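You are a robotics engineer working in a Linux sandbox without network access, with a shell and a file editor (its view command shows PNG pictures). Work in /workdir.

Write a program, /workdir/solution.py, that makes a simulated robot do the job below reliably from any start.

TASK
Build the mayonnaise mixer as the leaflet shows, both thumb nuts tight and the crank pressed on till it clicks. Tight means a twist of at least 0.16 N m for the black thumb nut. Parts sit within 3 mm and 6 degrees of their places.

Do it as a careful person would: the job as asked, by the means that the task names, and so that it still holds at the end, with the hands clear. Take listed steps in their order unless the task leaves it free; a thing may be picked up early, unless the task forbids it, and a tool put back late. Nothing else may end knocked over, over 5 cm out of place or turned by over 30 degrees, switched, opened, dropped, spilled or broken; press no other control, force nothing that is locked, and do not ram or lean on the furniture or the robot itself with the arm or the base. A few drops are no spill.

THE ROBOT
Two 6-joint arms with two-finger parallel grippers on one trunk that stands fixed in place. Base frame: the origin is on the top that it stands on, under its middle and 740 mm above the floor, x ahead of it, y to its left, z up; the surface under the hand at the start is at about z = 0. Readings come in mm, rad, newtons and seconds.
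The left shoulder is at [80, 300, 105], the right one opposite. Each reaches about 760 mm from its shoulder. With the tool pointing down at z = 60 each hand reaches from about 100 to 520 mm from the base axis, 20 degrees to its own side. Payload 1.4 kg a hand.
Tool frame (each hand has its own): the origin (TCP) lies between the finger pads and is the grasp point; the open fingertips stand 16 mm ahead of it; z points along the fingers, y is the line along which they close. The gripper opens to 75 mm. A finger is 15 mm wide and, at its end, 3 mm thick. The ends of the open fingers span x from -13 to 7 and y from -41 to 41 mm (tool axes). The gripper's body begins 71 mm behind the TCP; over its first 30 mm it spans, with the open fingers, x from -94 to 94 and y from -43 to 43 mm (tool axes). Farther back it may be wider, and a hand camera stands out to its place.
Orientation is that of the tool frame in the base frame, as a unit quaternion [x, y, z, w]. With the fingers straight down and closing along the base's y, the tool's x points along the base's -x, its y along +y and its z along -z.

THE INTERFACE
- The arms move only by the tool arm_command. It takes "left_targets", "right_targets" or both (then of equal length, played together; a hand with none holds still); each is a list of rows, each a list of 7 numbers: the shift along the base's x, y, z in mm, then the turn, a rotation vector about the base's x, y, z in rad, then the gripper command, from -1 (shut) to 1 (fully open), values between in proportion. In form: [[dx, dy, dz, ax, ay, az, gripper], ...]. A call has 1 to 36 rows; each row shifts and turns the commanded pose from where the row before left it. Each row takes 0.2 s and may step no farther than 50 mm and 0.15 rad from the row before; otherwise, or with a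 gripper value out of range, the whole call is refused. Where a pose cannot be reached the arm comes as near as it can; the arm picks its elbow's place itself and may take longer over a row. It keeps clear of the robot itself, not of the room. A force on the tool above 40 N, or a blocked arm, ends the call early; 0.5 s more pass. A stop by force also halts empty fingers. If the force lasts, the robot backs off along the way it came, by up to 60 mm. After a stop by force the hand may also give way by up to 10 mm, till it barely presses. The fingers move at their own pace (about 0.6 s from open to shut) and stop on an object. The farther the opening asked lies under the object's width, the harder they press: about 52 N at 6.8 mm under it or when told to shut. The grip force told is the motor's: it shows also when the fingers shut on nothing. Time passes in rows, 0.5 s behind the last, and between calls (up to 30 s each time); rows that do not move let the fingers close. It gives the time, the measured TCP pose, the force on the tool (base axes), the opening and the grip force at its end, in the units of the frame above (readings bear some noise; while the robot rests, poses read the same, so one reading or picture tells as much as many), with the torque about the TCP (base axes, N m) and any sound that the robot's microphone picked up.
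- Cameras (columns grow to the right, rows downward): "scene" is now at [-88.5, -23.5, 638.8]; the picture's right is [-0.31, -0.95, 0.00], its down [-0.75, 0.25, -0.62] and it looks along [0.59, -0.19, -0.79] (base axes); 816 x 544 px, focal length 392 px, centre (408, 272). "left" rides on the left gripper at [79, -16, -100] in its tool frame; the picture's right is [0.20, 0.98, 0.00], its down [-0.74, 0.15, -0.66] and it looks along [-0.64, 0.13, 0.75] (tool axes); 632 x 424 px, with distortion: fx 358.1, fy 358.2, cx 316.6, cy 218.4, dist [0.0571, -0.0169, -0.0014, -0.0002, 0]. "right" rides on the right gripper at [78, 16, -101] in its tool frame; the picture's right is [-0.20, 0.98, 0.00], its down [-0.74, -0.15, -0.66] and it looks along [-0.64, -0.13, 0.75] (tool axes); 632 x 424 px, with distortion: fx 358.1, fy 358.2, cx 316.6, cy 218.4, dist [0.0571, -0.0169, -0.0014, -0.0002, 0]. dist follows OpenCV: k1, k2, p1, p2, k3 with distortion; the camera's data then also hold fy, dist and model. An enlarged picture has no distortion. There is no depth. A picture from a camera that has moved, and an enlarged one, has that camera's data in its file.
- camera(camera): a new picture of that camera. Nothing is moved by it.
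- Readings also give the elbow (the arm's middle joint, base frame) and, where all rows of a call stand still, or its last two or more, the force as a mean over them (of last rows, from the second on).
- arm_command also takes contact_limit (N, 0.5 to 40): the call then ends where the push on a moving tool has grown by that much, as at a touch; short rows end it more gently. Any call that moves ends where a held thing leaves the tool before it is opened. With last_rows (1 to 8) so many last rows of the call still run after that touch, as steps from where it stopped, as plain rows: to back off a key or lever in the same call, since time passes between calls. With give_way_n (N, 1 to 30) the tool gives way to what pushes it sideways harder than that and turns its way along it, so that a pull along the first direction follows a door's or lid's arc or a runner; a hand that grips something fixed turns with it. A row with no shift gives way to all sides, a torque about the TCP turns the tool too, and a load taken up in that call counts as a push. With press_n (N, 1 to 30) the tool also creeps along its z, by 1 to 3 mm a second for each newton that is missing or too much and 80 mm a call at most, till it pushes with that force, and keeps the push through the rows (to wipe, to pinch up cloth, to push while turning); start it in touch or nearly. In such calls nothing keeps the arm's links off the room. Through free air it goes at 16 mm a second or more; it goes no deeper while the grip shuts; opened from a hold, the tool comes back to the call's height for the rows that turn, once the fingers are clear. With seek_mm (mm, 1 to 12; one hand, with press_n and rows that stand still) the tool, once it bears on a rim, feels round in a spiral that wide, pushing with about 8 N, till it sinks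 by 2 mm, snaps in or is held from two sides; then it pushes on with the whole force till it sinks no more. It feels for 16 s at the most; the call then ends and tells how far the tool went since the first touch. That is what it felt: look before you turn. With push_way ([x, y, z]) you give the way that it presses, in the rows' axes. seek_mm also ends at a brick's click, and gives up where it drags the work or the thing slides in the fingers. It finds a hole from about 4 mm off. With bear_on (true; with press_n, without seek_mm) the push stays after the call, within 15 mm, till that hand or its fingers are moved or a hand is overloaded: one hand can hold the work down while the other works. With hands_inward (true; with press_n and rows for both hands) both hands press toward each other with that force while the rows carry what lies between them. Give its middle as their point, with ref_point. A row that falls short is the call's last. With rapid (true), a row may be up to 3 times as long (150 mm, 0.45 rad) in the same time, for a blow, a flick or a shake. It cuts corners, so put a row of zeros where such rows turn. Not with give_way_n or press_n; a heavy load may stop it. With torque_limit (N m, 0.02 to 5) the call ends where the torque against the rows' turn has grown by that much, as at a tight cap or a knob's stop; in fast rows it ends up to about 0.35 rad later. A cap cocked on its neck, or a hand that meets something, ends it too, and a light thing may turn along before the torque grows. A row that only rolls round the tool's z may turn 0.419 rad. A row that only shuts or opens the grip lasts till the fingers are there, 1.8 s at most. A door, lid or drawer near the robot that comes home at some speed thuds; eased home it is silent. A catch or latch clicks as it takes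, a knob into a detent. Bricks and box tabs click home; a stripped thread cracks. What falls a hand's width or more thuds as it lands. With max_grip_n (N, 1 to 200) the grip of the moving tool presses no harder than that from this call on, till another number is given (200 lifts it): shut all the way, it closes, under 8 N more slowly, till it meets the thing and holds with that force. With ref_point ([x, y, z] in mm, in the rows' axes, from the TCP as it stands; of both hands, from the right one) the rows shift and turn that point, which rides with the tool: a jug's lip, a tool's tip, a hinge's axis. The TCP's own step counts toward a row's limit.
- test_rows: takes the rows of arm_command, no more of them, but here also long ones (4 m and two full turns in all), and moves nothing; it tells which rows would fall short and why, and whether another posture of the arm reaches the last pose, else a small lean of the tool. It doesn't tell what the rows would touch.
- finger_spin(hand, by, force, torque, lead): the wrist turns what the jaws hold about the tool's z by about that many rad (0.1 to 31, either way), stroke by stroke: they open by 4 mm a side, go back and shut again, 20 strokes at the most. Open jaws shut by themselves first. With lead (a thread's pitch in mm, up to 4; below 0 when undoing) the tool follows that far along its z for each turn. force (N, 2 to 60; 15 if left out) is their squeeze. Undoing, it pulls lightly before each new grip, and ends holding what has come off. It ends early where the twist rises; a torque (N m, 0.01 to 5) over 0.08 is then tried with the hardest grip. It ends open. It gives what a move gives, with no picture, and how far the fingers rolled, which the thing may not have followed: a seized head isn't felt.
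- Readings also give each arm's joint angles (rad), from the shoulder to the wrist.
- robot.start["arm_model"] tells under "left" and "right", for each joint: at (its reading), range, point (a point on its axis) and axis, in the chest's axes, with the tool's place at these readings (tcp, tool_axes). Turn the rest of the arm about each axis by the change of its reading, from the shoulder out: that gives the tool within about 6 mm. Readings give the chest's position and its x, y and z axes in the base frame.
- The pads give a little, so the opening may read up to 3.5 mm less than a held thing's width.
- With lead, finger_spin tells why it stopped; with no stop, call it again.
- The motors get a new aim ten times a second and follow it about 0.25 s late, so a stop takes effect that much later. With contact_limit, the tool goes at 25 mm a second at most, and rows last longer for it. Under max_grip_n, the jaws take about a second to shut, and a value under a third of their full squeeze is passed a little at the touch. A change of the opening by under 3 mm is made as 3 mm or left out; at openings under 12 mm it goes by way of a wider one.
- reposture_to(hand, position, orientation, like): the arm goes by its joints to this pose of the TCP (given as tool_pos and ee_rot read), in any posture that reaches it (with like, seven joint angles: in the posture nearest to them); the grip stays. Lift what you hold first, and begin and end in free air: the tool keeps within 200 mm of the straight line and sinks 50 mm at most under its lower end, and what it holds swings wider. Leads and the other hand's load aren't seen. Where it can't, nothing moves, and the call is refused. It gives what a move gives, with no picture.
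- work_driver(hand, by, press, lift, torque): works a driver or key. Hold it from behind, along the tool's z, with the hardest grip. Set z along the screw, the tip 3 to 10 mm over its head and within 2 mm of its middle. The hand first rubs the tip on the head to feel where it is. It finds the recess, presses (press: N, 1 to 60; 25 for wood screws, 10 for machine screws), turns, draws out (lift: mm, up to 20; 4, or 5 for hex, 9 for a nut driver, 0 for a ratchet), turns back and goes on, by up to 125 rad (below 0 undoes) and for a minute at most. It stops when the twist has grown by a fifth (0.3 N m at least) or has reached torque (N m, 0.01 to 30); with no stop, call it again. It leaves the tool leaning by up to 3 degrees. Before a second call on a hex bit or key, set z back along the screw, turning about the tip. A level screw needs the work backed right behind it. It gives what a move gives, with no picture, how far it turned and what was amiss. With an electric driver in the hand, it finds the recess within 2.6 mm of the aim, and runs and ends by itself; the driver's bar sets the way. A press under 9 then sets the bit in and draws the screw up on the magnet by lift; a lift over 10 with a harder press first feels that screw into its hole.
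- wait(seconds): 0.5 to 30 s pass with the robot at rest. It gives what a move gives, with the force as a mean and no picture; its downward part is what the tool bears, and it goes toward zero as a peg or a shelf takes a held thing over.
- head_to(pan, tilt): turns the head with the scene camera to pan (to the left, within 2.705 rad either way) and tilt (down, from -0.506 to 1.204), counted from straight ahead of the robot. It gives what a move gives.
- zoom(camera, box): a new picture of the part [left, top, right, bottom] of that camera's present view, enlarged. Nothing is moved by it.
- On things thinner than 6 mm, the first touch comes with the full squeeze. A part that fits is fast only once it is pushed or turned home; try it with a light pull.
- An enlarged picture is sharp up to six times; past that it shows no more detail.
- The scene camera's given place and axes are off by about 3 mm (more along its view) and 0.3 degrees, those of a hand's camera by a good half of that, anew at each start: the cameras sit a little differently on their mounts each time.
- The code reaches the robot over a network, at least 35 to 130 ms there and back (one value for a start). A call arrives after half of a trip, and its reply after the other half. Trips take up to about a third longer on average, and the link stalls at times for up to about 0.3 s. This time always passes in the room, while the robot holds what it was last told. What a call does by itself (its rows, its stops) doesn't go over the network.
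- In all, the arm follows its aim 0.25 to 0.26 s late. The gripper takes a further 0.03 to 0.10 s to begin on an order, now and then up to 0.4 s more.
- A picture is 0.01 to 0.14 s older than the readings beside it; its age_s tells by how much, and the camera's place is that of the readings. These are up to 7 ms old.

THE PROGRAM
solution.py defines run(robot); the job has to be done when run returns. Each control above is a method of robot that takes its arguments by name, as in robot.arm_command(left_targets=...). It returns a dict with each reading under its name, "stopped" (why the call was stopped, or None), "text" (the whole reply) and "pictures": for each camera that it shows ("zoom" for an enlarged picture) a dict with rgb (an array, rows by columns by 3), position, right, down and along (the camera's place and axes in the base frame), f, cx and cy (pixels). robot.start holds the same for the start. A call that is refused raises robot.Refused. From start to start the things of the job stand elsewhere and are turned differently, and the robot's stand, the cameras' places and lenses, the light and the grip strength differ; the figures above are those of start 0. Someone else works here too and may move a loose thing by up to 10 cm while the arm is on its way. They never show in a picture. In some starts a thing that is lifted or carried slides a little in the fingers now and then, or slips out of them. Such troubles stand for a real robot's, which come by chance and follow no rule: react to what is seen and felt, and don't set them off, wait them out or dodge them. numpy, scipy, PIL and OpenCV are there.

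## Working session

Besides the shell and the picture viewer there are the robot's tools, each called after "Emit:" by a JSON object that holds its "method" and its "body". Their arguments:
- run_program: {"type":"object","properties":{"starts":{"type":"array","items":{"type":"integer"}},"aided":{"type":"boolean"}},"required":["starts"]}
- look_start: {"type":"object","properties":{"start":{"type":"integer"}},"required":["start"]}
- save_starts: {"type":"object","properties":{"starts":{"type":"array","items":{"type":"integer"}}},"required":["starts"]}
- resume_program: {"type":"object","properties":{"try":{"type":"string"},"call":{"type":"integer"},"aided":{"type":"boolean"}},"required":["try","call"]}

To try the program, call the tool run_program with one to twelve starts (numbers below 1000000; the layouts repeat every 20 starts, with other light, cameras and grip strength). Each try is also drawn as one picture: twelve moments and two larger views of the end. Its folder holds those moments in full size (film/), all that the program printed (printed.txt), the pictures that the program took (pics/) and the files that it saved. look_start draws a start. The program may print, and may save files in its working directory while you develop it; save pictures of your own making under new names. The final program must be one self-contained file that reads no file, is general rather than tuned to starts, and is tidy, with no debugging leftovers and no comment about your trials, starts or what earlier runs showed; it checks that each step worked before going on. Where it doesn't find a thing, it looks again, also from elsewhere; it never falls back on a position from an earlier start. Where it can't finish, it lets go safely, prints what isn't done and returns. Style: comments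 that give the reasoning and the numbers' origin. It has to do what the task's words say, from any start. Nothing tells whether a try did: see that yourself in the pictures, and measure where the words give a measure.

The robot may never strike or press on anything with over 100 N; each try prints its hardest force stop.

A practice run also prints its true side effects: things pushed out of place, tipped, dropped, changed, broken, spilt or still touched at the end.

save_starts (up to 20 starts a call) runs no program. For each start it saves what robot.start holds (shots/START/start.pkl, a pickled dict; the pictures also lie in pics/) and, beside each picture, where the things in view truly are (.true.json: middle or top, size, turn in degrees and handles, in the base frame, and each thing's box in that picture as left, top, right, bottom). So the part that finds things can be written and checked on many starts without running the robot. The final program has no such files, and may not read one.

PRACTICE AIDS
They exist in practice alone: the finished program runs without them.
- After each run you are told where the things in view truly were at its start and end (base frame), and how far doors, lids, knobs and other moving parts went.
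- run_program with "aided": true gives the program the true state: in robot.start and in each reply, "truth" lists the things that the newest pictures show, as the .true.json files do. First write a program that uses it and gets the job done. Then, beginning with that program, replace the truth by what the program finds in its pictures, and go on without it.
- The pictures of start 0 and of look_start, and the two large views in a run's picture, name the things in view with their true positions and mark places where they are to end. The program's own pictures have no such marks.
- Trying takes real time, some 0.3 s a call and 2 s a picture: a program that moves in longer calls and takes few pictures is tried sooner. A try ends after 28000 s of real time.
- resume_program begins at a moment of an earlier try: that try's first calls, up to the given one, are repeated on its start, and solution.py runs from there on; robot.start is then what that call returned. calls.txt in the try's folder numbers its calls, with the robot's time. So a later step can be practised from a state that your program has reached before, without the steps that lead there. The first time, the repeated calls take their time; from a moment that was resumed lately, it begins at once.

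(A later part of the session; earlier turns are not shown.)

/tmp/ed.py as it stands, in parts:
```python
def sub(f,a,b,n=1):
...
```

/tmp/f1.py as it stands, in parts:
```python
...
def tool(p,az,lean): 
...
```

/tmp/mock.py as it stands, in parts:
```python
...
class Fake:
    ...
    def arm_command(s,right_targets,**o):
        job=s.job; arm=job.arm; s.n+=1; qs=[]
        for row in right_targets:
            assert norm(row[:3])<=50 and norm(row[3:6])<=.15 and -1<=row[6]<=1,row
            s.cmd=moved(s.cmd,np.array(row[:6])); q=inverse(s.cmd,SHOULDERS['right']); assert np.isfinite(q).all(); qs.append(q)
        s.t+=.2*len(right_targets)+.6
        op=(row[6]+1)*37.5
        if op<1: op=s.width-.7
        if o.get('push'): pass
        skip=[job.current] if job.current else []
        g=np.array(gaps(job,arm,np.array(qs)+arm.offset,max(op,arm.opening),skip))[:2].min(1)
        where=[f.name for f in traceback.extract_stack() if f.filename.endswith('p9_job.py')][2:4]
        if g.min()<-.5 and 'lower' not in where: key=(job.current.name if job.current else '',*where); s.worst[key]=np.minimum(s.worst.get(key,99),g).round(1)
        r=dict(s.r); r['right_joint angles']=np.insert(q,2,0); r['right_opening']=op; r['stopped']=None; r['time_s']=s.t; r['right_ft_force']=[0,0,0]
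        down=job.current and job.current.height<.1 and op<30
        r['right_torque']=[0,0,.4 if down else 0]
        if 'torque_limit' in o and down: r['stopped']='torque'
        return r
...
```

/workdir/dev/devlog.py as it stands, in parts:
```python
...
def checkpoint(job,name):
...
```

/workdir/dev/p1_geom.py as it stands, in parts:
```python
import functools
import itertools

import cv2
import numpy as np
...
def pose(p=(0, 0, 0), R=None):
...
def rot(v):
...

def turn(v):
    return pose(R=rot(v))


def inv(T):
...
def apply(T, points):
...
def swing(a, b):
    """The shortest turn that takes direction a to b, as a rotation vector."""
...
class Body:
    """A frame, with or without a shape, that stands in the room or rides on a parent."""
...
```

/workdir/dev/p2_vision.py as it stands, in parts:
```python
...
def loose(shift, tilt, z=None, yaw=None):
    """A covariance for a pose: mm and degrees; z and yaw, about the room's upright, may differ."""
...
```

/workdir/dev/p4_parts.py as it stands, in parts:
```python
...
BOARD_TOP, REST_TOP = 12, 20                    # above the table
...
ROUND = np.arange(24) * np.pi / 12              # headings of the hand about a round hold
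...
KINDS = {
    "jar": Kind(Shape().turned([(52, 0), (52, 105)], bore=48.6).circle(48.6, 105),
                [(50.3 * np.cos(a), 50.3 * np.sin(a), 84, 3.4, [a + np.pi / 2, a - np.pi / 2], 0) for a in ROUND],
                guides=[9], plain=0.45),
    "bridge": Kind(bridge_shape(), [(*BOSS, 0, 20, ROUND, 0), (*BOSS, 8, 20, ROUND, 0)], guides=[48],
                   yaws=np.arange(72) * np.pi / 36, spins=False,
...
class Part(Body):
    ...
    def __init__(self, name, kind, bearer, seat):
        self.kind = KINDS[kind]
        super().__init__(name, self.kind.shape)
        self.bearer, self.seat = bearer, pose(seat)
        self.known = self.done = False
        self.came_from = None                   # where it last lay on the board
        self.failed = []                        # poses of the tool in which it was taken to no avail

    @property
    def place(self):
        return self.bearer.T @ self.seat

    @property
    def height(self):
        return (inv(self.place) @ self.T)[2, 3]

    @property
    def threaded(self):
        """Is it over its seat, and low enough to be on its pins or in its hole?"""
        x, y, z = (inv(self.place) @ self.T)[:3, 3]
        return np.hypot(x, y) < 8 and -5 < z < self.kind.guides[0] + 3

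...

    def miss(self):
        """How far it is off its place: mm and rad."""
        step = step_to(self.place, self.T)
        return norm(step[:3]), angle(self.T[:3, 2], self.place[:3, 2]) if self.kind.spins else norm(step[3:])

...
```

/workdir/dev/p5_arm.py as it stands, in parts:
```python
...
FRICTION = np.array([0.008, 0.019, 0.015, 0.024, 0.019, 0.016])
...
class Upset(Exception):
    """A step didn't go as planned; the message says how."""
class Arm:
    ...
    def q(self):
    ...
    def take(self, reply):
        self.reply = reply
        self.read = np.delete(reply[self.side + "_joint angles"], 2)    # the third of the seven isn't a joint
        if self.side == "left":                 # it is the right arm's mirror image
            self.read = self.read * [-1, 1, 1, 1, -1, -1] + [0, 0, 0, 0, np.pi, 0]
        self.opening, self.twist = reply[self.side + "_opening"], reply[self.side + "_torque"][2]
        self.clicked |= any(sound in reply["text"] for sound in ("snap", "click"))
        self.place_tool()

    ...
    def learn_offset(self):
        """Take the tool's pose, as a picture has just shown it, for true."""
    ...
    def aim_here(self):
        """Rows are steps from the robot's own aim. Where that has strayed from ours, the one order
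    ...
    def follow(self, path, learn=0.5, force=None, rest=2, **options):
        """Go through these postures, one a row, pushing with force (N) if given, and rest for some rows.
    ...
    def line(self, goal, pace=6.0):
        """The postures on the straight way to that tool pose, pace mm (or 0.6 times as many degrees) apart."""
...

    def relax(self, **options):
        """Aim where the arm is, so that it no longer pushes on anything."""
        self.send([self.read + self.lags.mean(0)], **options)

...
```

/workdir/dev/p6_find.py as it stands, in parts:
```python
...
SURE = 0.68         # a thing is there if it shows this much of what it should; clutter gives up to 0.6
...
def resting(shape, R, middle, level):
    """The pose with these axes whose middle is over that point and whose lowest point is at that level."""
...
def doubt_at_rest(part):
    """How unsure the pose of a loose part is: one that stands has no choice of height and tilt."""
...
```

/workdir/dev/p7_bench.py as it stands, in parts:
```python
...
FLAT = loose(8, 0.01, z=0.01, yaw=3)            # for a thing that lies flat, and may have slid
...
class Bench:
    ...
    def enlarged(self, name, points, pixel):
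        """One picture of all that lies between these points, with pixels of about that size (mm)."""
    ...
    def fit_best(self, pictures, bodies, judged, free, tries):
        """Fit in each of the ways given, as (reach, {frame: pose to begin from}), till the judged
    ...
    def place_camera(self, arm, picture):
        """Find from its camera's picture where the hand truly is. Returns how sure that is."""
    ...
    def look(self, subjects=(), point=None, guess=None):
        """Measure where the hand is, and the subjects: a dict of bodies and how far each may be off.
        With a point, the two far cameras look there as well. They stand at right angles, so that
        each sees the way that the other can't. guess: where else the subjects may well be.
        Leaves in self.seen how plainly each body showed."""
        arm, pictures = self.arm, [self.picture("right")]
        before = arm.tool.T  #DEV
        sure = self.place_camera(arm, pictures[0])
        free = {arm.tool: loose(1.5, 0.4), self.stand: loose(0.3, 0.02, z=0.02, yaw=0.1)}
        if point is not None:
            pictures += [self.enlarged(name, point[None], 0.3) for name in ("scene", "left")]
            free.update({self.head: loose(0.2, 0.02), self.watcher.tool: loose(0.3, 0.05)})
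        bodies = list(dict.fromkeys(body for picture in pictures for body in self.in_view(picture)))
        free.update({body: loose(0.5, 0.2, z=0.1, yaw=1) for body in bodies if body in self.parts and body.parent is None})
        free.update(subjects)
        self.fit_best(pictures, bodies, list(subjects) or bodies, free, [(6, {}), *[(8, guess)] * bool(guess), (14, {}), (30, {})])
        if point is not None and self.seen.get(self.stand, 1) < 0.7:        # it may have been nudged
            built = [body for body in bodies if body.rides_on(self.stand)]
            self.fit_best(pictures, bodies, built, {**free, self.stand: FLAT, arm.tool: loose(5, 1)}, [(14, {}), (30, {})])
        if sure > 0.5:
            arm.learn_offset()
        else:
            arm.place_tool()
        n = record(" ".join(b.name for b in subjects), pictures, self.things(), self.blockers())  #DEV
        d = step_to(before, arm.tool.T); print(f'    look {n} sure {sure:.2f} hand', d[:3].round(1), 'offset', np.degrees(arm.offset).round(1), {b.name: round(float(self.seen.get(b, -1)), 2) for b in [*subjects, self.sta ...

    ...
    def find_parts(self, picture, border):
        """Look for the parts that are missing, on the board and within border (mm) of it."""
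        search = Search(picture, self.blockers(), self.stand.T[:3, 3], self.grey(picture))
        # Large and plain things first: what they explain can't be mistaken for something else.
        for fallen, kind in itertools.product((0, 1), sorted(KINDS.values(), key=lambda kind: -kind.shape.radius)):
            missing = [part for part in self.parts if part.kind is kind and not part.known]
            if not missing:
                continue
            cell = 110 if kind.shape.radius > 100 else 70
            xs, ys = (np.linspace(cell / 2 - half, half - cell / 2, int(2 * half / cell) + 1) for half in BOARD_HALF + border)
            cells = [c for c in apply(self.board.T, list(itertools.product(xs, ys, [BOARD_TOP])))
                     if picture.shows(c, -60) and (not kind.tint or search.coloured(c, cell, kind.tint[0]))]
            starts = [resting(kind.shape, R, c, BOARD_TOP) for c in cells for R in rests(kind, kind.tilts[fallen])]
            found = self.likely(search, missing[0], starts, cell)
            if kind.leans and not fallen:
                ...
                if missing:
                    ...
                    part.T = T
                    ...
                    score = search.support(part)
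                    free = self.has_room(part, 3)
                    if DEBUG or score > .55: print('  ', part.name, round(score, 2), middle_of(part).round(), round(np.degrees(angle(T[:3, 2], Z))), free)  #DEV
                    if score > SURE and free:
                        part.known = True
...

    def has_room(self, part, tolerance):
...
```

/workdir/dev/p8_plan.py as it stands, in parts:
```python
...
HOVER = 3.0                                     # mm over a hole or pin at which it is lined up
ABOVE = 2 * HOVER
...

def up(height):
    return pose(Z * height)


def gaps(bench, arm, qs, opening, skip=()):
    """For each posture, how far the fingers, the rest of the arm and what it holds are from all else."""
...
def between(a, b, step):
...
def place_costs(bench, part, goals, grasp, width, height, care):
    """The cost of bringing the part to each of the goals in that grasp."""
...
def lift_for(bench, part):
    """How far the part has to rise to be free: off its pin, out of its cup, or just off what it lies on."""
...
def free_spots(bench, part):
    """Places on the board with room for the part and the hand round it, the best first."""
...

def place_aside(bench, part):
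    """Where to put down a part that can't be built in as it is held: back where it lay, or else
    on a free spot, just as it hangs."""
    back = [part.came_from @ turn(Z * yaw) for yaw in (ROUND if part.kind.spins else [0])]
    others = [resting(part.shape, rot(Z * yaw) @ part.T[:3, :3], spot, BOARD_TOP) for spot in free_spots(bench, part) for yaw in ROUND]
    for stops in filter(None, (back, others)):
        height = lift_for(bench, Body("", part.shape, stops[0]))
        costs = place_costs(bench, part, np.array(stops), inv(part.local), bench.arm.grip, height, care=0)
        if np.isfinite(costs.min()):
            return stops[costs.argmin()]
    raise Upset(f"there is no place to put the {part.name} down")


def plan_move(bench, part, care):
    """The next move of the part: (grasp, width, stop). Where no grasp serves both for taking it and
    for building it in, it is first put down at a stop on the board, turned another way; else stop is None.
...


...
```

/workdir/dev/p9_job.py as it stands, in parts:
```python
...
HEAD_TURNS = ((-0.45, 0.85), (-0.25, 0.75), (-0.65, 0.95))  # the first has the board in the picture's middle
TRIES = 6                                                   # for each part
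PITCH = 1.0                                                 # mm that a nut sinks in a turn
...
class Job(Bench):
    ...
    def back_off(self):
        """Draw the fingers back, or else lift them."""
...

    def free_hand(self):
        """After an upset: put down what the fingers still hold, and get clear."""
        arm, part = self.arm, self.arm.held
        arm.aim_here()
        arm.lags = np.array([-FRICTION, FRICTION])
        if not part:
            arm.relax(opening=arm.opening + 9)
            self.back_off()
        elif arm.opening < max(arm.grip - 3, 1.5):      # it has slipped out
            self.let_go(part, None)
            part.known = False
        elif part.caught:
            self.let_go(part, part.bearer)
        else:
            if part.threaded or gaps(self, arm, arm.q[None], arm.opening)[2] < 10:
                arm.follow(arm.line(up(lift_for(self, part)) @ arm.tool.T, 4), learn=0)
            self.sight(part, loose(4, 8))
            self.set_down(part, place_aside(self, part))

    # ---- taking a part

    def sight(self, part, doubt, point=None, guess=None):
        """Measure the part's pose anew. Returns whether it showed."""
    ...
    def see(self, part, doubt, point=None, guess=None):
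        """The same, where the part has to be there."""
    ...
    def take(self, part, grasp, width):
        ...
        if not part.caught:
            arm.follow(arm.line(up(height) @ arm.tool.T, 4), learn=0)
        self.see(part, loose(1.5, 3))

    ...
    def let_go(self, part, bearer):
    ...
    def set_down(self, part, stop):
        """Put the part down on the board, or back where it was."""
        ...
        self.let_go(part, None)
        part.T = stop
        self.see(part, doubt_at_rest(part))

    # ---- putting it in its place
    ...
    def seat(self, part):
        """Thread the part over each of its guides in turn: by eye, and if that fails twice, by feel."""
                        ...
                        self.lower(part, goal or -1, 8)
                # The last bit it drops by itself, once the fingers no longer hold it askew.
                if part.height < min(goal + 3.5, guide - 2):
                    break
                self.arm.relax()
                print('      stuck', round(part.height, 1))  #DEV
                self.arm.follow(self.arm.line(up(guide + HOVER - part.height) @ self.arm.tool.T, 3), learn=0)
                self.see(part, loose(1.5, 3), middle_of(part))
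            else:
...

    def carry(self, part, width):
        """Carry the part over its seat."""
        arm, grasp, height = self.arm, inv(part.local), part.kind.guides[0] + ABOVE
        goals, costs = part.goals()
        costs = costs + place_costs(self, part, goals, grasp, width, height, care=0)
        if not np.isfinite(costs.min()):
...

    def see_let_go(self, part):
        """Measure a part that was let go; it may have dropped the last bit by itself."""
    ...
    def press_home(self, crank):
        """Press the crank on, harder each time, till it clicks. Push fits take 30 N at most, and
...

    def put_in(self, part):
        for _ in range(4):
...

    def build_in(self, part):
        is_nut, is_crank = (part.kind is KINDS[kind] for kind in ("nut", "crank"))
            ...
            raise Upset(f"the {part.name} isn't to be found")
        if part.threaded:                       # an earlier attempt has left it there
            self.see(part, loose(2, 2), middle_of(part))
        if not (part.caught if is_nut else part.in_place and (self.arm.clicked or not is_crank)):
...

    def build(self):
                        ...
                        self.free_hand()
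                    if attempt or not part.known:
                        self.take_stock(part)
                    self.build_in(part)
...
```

```bash
cd /workdir; cat > /tmp/e5.py <<'E'
from ed import *
sub('p4_parts.py','''    def place(self):
        return self.bearer.T @ self.seat
''','''    def place(self):
        """Its seat on the bearer as that sits now. However a bearer has spun, the heading is the stand's."""
        T = self.bearer.T @ self.seat
        if isinstance(self.bearer, Part) and self.bearer.kind.spins:
            axes = self.bearer.place[:3, :3]
            T[:3, :3] = rot(swing(axes[:, 2], T[:3, 2])) @ axes
        return T
''')
sub('p4_parts.py','''    def miss(self):''','''    @property
    def guided(self):
        """Is it so far on all of its pins that it can't but stay on them?"""
        return self.threaded and self.height < self.kind.guides[-1] - 6

    def miss(self):''')
sub('p5_arm.py','''        self.clicked |= any(sound in reply["text"] for sound in ("snap", "click"))
''','''        self.clicked |= bool(re.search("heard.*(snap|click)", reply["text"]))
''')
sub('p1_geom.py','import itertools\n','import itertools\nimport re\n')
sub('p5_arm.py','''    def relax(self, **options):''','''    def lift(self, height):
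        """Raise the hand straight up. A new load makes it sag, so it is aimed higher by what is missing."""
        goal = aim = up(height) @ self.tool.T
        for _ in range(3):
            self.follow(self.line(aim, 4), learn=0)
            missing = goal[2, 3] - self.tool.T[2, 3]
            if missing < 2.5:
                return
            aim = up(min(missing, 12)) @ aim
        if missing > 6:
            self.relax()
            raise Upset("what the hand holds doesn't come free")

    def relax(self, **options):''')
sub('p8_plan.py','''def up(height):
    return pose(Z * height)


''','')
sub('p1_geom.py','''def turn(v):''','''def up(height):
    return pose(Z * height)


def turn(v):''')
sub('p7_bench.py','''        before = arm.tool.T  #DEV
        sure = self.place_camera(arm, pictures[0])
        free = {arm.tool: loose(1.5, 0.4), self.stand: loose(0.3, 0.02, z=0.02, yaw=0.1)}
        if point is not None:
            pictures += [self.enlarged(name, point[None], 0.3) for name in ("scene", "left")]
            free.update({self.head: loose(0.2, 0.02), self.watcher.tool: loose(0.3, 0.05)})
''','''        before = arm.tool.T  #DEV
        free = {arm.tool: loose(1.5, 0.4), self.stand: loose(0.3, 0.02, z=0.02, yaw=0.1)}
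        if point is not None:
            self.watcher.take(arm.reply)        # soft joints creep at rest, by some degrees in ten minutes
            pictures += [self.enlarged(name, point[None], 0.3) for name in ("scene", "left")]
            free.update({self.head: loose(0.2, 0.02), self.watcher.tool: loose(0.5, 0.08)})
            wb = self.watcher.tool.T  #DEV
        sure = self.place_camera(arm, pictures[0])
''')
sub('p7_bench.py','''            self.fit_best(pictures, bodies, built, {**free, self.stand: FLAT, arm.tool: loose(5, 1)}, [(14, {}), (30, {})])
''','''            self.fit_best(pictures, bodies, built, {**free, self.stand: FLAT, arm.tool: loose(5, 1)}, [(14, {}), (30, {})])
        if point is not None:
            print('      watcher', (apply(self.watcher.tool.T @ inv(wb), point) - point).round(1))  #DEV
            self.watcher.learn_offset()
''')
sub('p7_bench.py','''                    if score > SURE and free:''','''                    # What shows in full is there, even if it has come to lie on or against something else.
                    if score > (SURE if self.has_room(part, 3) else 0.95):''')
sub('p7_bench.py','''                    free = self.has_room(part, 3)
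''','''                    free = self.has_room(part, 3)  #DEV
''')
between('p8_plan.py','def place_aside','def plan_move','''def place_aside(bench, part):
    """Where to put down a part that can't be built in as it is held: back where it lay, or else on a
    free spot, just as it hangs. If it has slid in the fingers, it may have to drop the last bit.
    Gives None if there is no such place."""
    back = [part.came_from @ turn(Z * yaw) for yaw in (ROUND if part.kind.spins else [0])]
    others = [resting(part.shape, rot(Z * yaw) @ part.T[:3, :3], spot, BOARD_TOP) for spot in free_spots(bench, part) for yaw in ROUND]
    for drop, stops in itertools.product((0, 3, 7), filter(None, (back, others))):
        stops = up(drop) @ np.array(stops)
        height = lift_for(bench, Body("", part.shape, stops[0]))
        costs = place_costs(bench, part, stops, inv(part.local), bench.arm.grip, height, care=0)
        if np.isfinite(costs.min()):
            return stops[costs.argmin()]


''')
between('p9_job.py','    def free_hand','    # ---- taking a part','''    def free_hand(self):
        """After an upset: put down what the fingers still hold, if there is a place for it, and get clear."""
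        arm, part = self.arm, self.arm.held
        arm.aim_here()
        arm.lags = np.array([-FRICTION, FRICTION])
        if not part:
            arm.relax(opening=arm.opening + 9)
            self.back_off()
        elif arm.opening < max(arm.grip - 3, 1.5):      # it has slipped out
            self.let_go(part, None)
            part.known = False
        elif part.caught or part.guided:
            self.let_go(part, part.bearer)
        else:
            if part.threaded or gaps(self, arm, arm.q[None], arm.opening)[2] < 10:
                arm.lift(lift_for(self, part))
            self.sight(part, loose(4, 8))
            stop = place_aside(self, part)
            if stop is not None:
                self.set_down(part, stop)

''')
sub('p9_job.py','''            arm.follow(arm.line(up(height) @ arm.tool.T, 4), learn=0)
        self.see(part, loose(1.5, 3))''','''            arm.lift(height)
        self.see(part, loose(1.5, 3))''')
sub('p9_job.py','''        part.T = stop
        self.see(part, doubt_at_rest(part))
''','''        part.T = stop
''')
sub('p9_job.py','''                # The last bit it drops by itself, once the fingers no longer hold it askew.
                if part.height < min(goal + 3.5, guide - 2):
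                    break
''','''                # The last bit it drops by itself, once the fingers no longer hold it askew. So does a long
                # part that has locked on its pins, which pushing or pulling off its middle only makes worse.
                if part.height < min(goal + 3.5, guide - 2) or (part.guided and not part.kind.teeth):
                    break
''')
sub('p9_job.py','''                self.arm.follow(self.arm.line(up(guide + HOVER - part.height) @ self.arm.tool.T, 3), learn=0)
''','''                self.arm.lift(guide + HOVER - part.height)
''')
sub('p9_job.py','''    def carry(self, part, width):
        """Carry the part over its seat."""
        arm, grasp, height = self.arm, inv(part.local), part.kind.guides[0] + ABOVE
        goals, costs = part.goals()
        costs = costs + place_costs(self, part, goals, grasp, width, height, care=0)''','''    def carry(self, part):
        """Carry the part over its seat."""
        arm, grasp, height = self.arm, inv(part.local), part.kind.guides[0] + ABOVE
        goals, costs = part.goals()
        costs = costs + place_costs(self, part, goals, grasp, arm.grip + 1, height, care=0)''')
between('p9_job.py','    def put_in(self','    def build_in','''    def pick_up(self, part):
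        """Get the part into the hand in a way in which it can be built in."""
        for _ in range(4):
            plan = plan_move(self, part, care=1) or plan_move(self, part, care=0.3) or plan_move(self, part, care=0)
            if not plan:
                raise Upset(f"the {part.name} can't be taken as it lies")
            grasp, width, stop = plan
            self.take(part, grasp, width)
            if stop is None:
                return
            self.set_down(part, stop)
            self.see(part, doubt_at_rest(part))
            part.failed.pop()
            checkpoint(self, part.name + ' again')  #DEV
        raise Upset(f"the {part.name} can't be brought to lie as it should")

    def put_in(self, part):
        if not self.arm.held:
            self.pick_up(part)
        if part.caught:                         # from an earlier attempt: it only has to be turned the right way
            self.arm.follow(self.arm.line(part.place @ up(part.height) @ inv(part.local), 3), learn=0)
        else:
            self.carry(part)
            checkpoint(self, part.name + ' carried')  #DEV
            self.arm.clicked = False
            self.seat(part)
        if part.kind is KINDS["crank"]:
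            self.press_home(part)
        self.let_go(part, part.bearer)
        self.see_let_go(part)

''')
sub('p9_job.py','''        if part.threaded:                       # an earlier attempt has left it there
''','''        if part.threaded and not self.arm.held:         # an earlier attempt has left it there
''')
sub('p9_job.py','''                    if attempt or not part.known:
''','''                    if (attempt or not part.known) and not self.arm.held:
''')
sub('p9_job.py','TRIES = 6  ','TRIES = 8  ')
E
cd /tmp; python e5.py; cd /workdir; (OMP_NUM_THREADS=1 python /tmp/mock.py 'range(10)' 1 > /tmp/m1.txt 2>&1 &  OMP_NUM_THREADS=1 python /tmp/mock.py 'range(10,20)' 1 > /tmp/m2.txt 2>&1; wait); cut -c1-330 /tmp/m1.txt /tmp/m2.txt
```

```text
0 [-4.6  4.7  1. ] OK sim 1087 calls 519 pics 290 cpu 24 right beater x2; crank x3 {('funnel', 'put_in', 'pick_up'): [-1.6, 45.0]}
1 [ 0.9 -2.1  4.2] OK sim 1041 calls 489 pics 272 cpu 25 crank x3 {('strap', 'put_in', 'seat'): [-3.8, 19.6], ('strap', 'put_in', 'let_go'): [-3.8, 19.6]}
2 [-2.   1.8 -0.4] OK sim 1071 calls 515 pics 278 cpu 33 crank x4; [crank 21s] {}
3 [ 3.6  3.6 -4. ] OK sim 996 calls 463 pics 254 cpu 16 crank x2 {('strap', 'put_in', 'seat'): [-3.3, 28.6], ('strap', 'put_in', 'let_go'): [-3.3, 28.6]}
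4 [-3.7 -1.2  2.5] OK sim 1012 calls 484 pics 254 cpu 14 crank x2 {}
5 [ 0.1 -1.  -2.9] OK sim 1013 calls 476 pics 260 cpu 15 crank x2 {('strap', 'put_in', 'seat'): [-3.1, 22.4], ('strap', 'put_in', 'let_go'): [-3.1, 22.4]}
6 [-0.4  4.6 -3.6] OK sim 1033 calls 492 pics 266 cpu 16 crank x2 {('strap', 'put_in', 'seat'): [-2.9, 20.1], ('strap', 'put_in', 'let_go'): [-2.9, 20.1]}
7 [ 2.3 -0.1 -4.2] OK sim 1032 calls 479 pics 263 cpu 25 crank x3 {('strap', 'put_in', 'seat'): [-2.9, 24.6], ('strap', 'put_in', 'let_go'): [-2.1, 24.6]}
8 [-1.5 -2.6 -4.2] OK sim 1037 calls 493 pics 254 cpu 23 crank x3 {('funnel', 'put_in', 'pick_up'): [-1.8, 45.0]}
9 [-1.7  1.  -3.1] OK sim 1054 calls 509 pics 267 cpu 24 crank x3 {}
10 [ 0.  -2.6  3.8] OK sim 1026 calls 487 pics 278 cpu 16 crank x2 {}
11 [ 1.6  2.7 -3.9] OK sim 1034 calls 483 pics 269 cpu 34 crank x3; [crank 20s] {('strap', 'put_in', 'seat'): [-3.2, 23.1], ('strap', 'put_in', 'let_go'): [-3.2, 23.1]}
12 [-4.8 -4.2 -0. ] OK sim 1049 calls 499 pics 257 cpu 26 crank x3 {}
13 [ 1.1 -0.4  5. ] OK sim 999 calls 471 pics 269 cpu 16 crank x2 {('strap', 'put_in', 'seat'): [-4.7, 18.8], ('strap', 'put_in', 'let_go'): [-4.7, 18.8]}
14 [2.  1.1 1.5] OK sim 1027 calls 480 pics 269 cpu 24 crank x3 {('strap', 'put_in', 'seat'): [-1.9, 23.2], ('strap', 'put_in', 'let_go'): [-2.1, 23.2]}
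15 [ 3.2 -5.  -3.8] OK sim 1045 calls 491 pics 275 cpu 26 crank x3 {}
16 [4.5 0.1 1. ] OK sim 1023 calls 474 pics 269 cpu 24 crank x3 {('strap', 'put_in', 'seat'): [-0.5, 42.8], ('strap', 'put_in', 'let_go'): [-0.5, 42.8]}
17 [-1.4  0.1 -2. ] OK sim 1042 calls 499 pics 272 cpu 26 crank x3 {}
18 [-2.8  0.3 -4.6] OK sim 1049 calls 499 pics 266 cpu 26 crank x3 {('strap', 'put_in', 'seat'): [-0.6, 45.0], ('strap', 'put_in', 'let_go'): [-0.6, 45.0]}
19 [-3.6  2.6 -4.8] OK sim 1037 calls 495 pics 275 cpu 22 crank x3 {('funnel', 'put_in', 'pick_up'): [-0.9, 24.7]}
```

```bash
cd /workdir; cp dev/run_dev.py solution.py; rm -rf states/*; du -sh runs; df -h . | tail -1
```

```text
2.0G	runs
/dev/vda        252G  3.6G   78G   5% /
```

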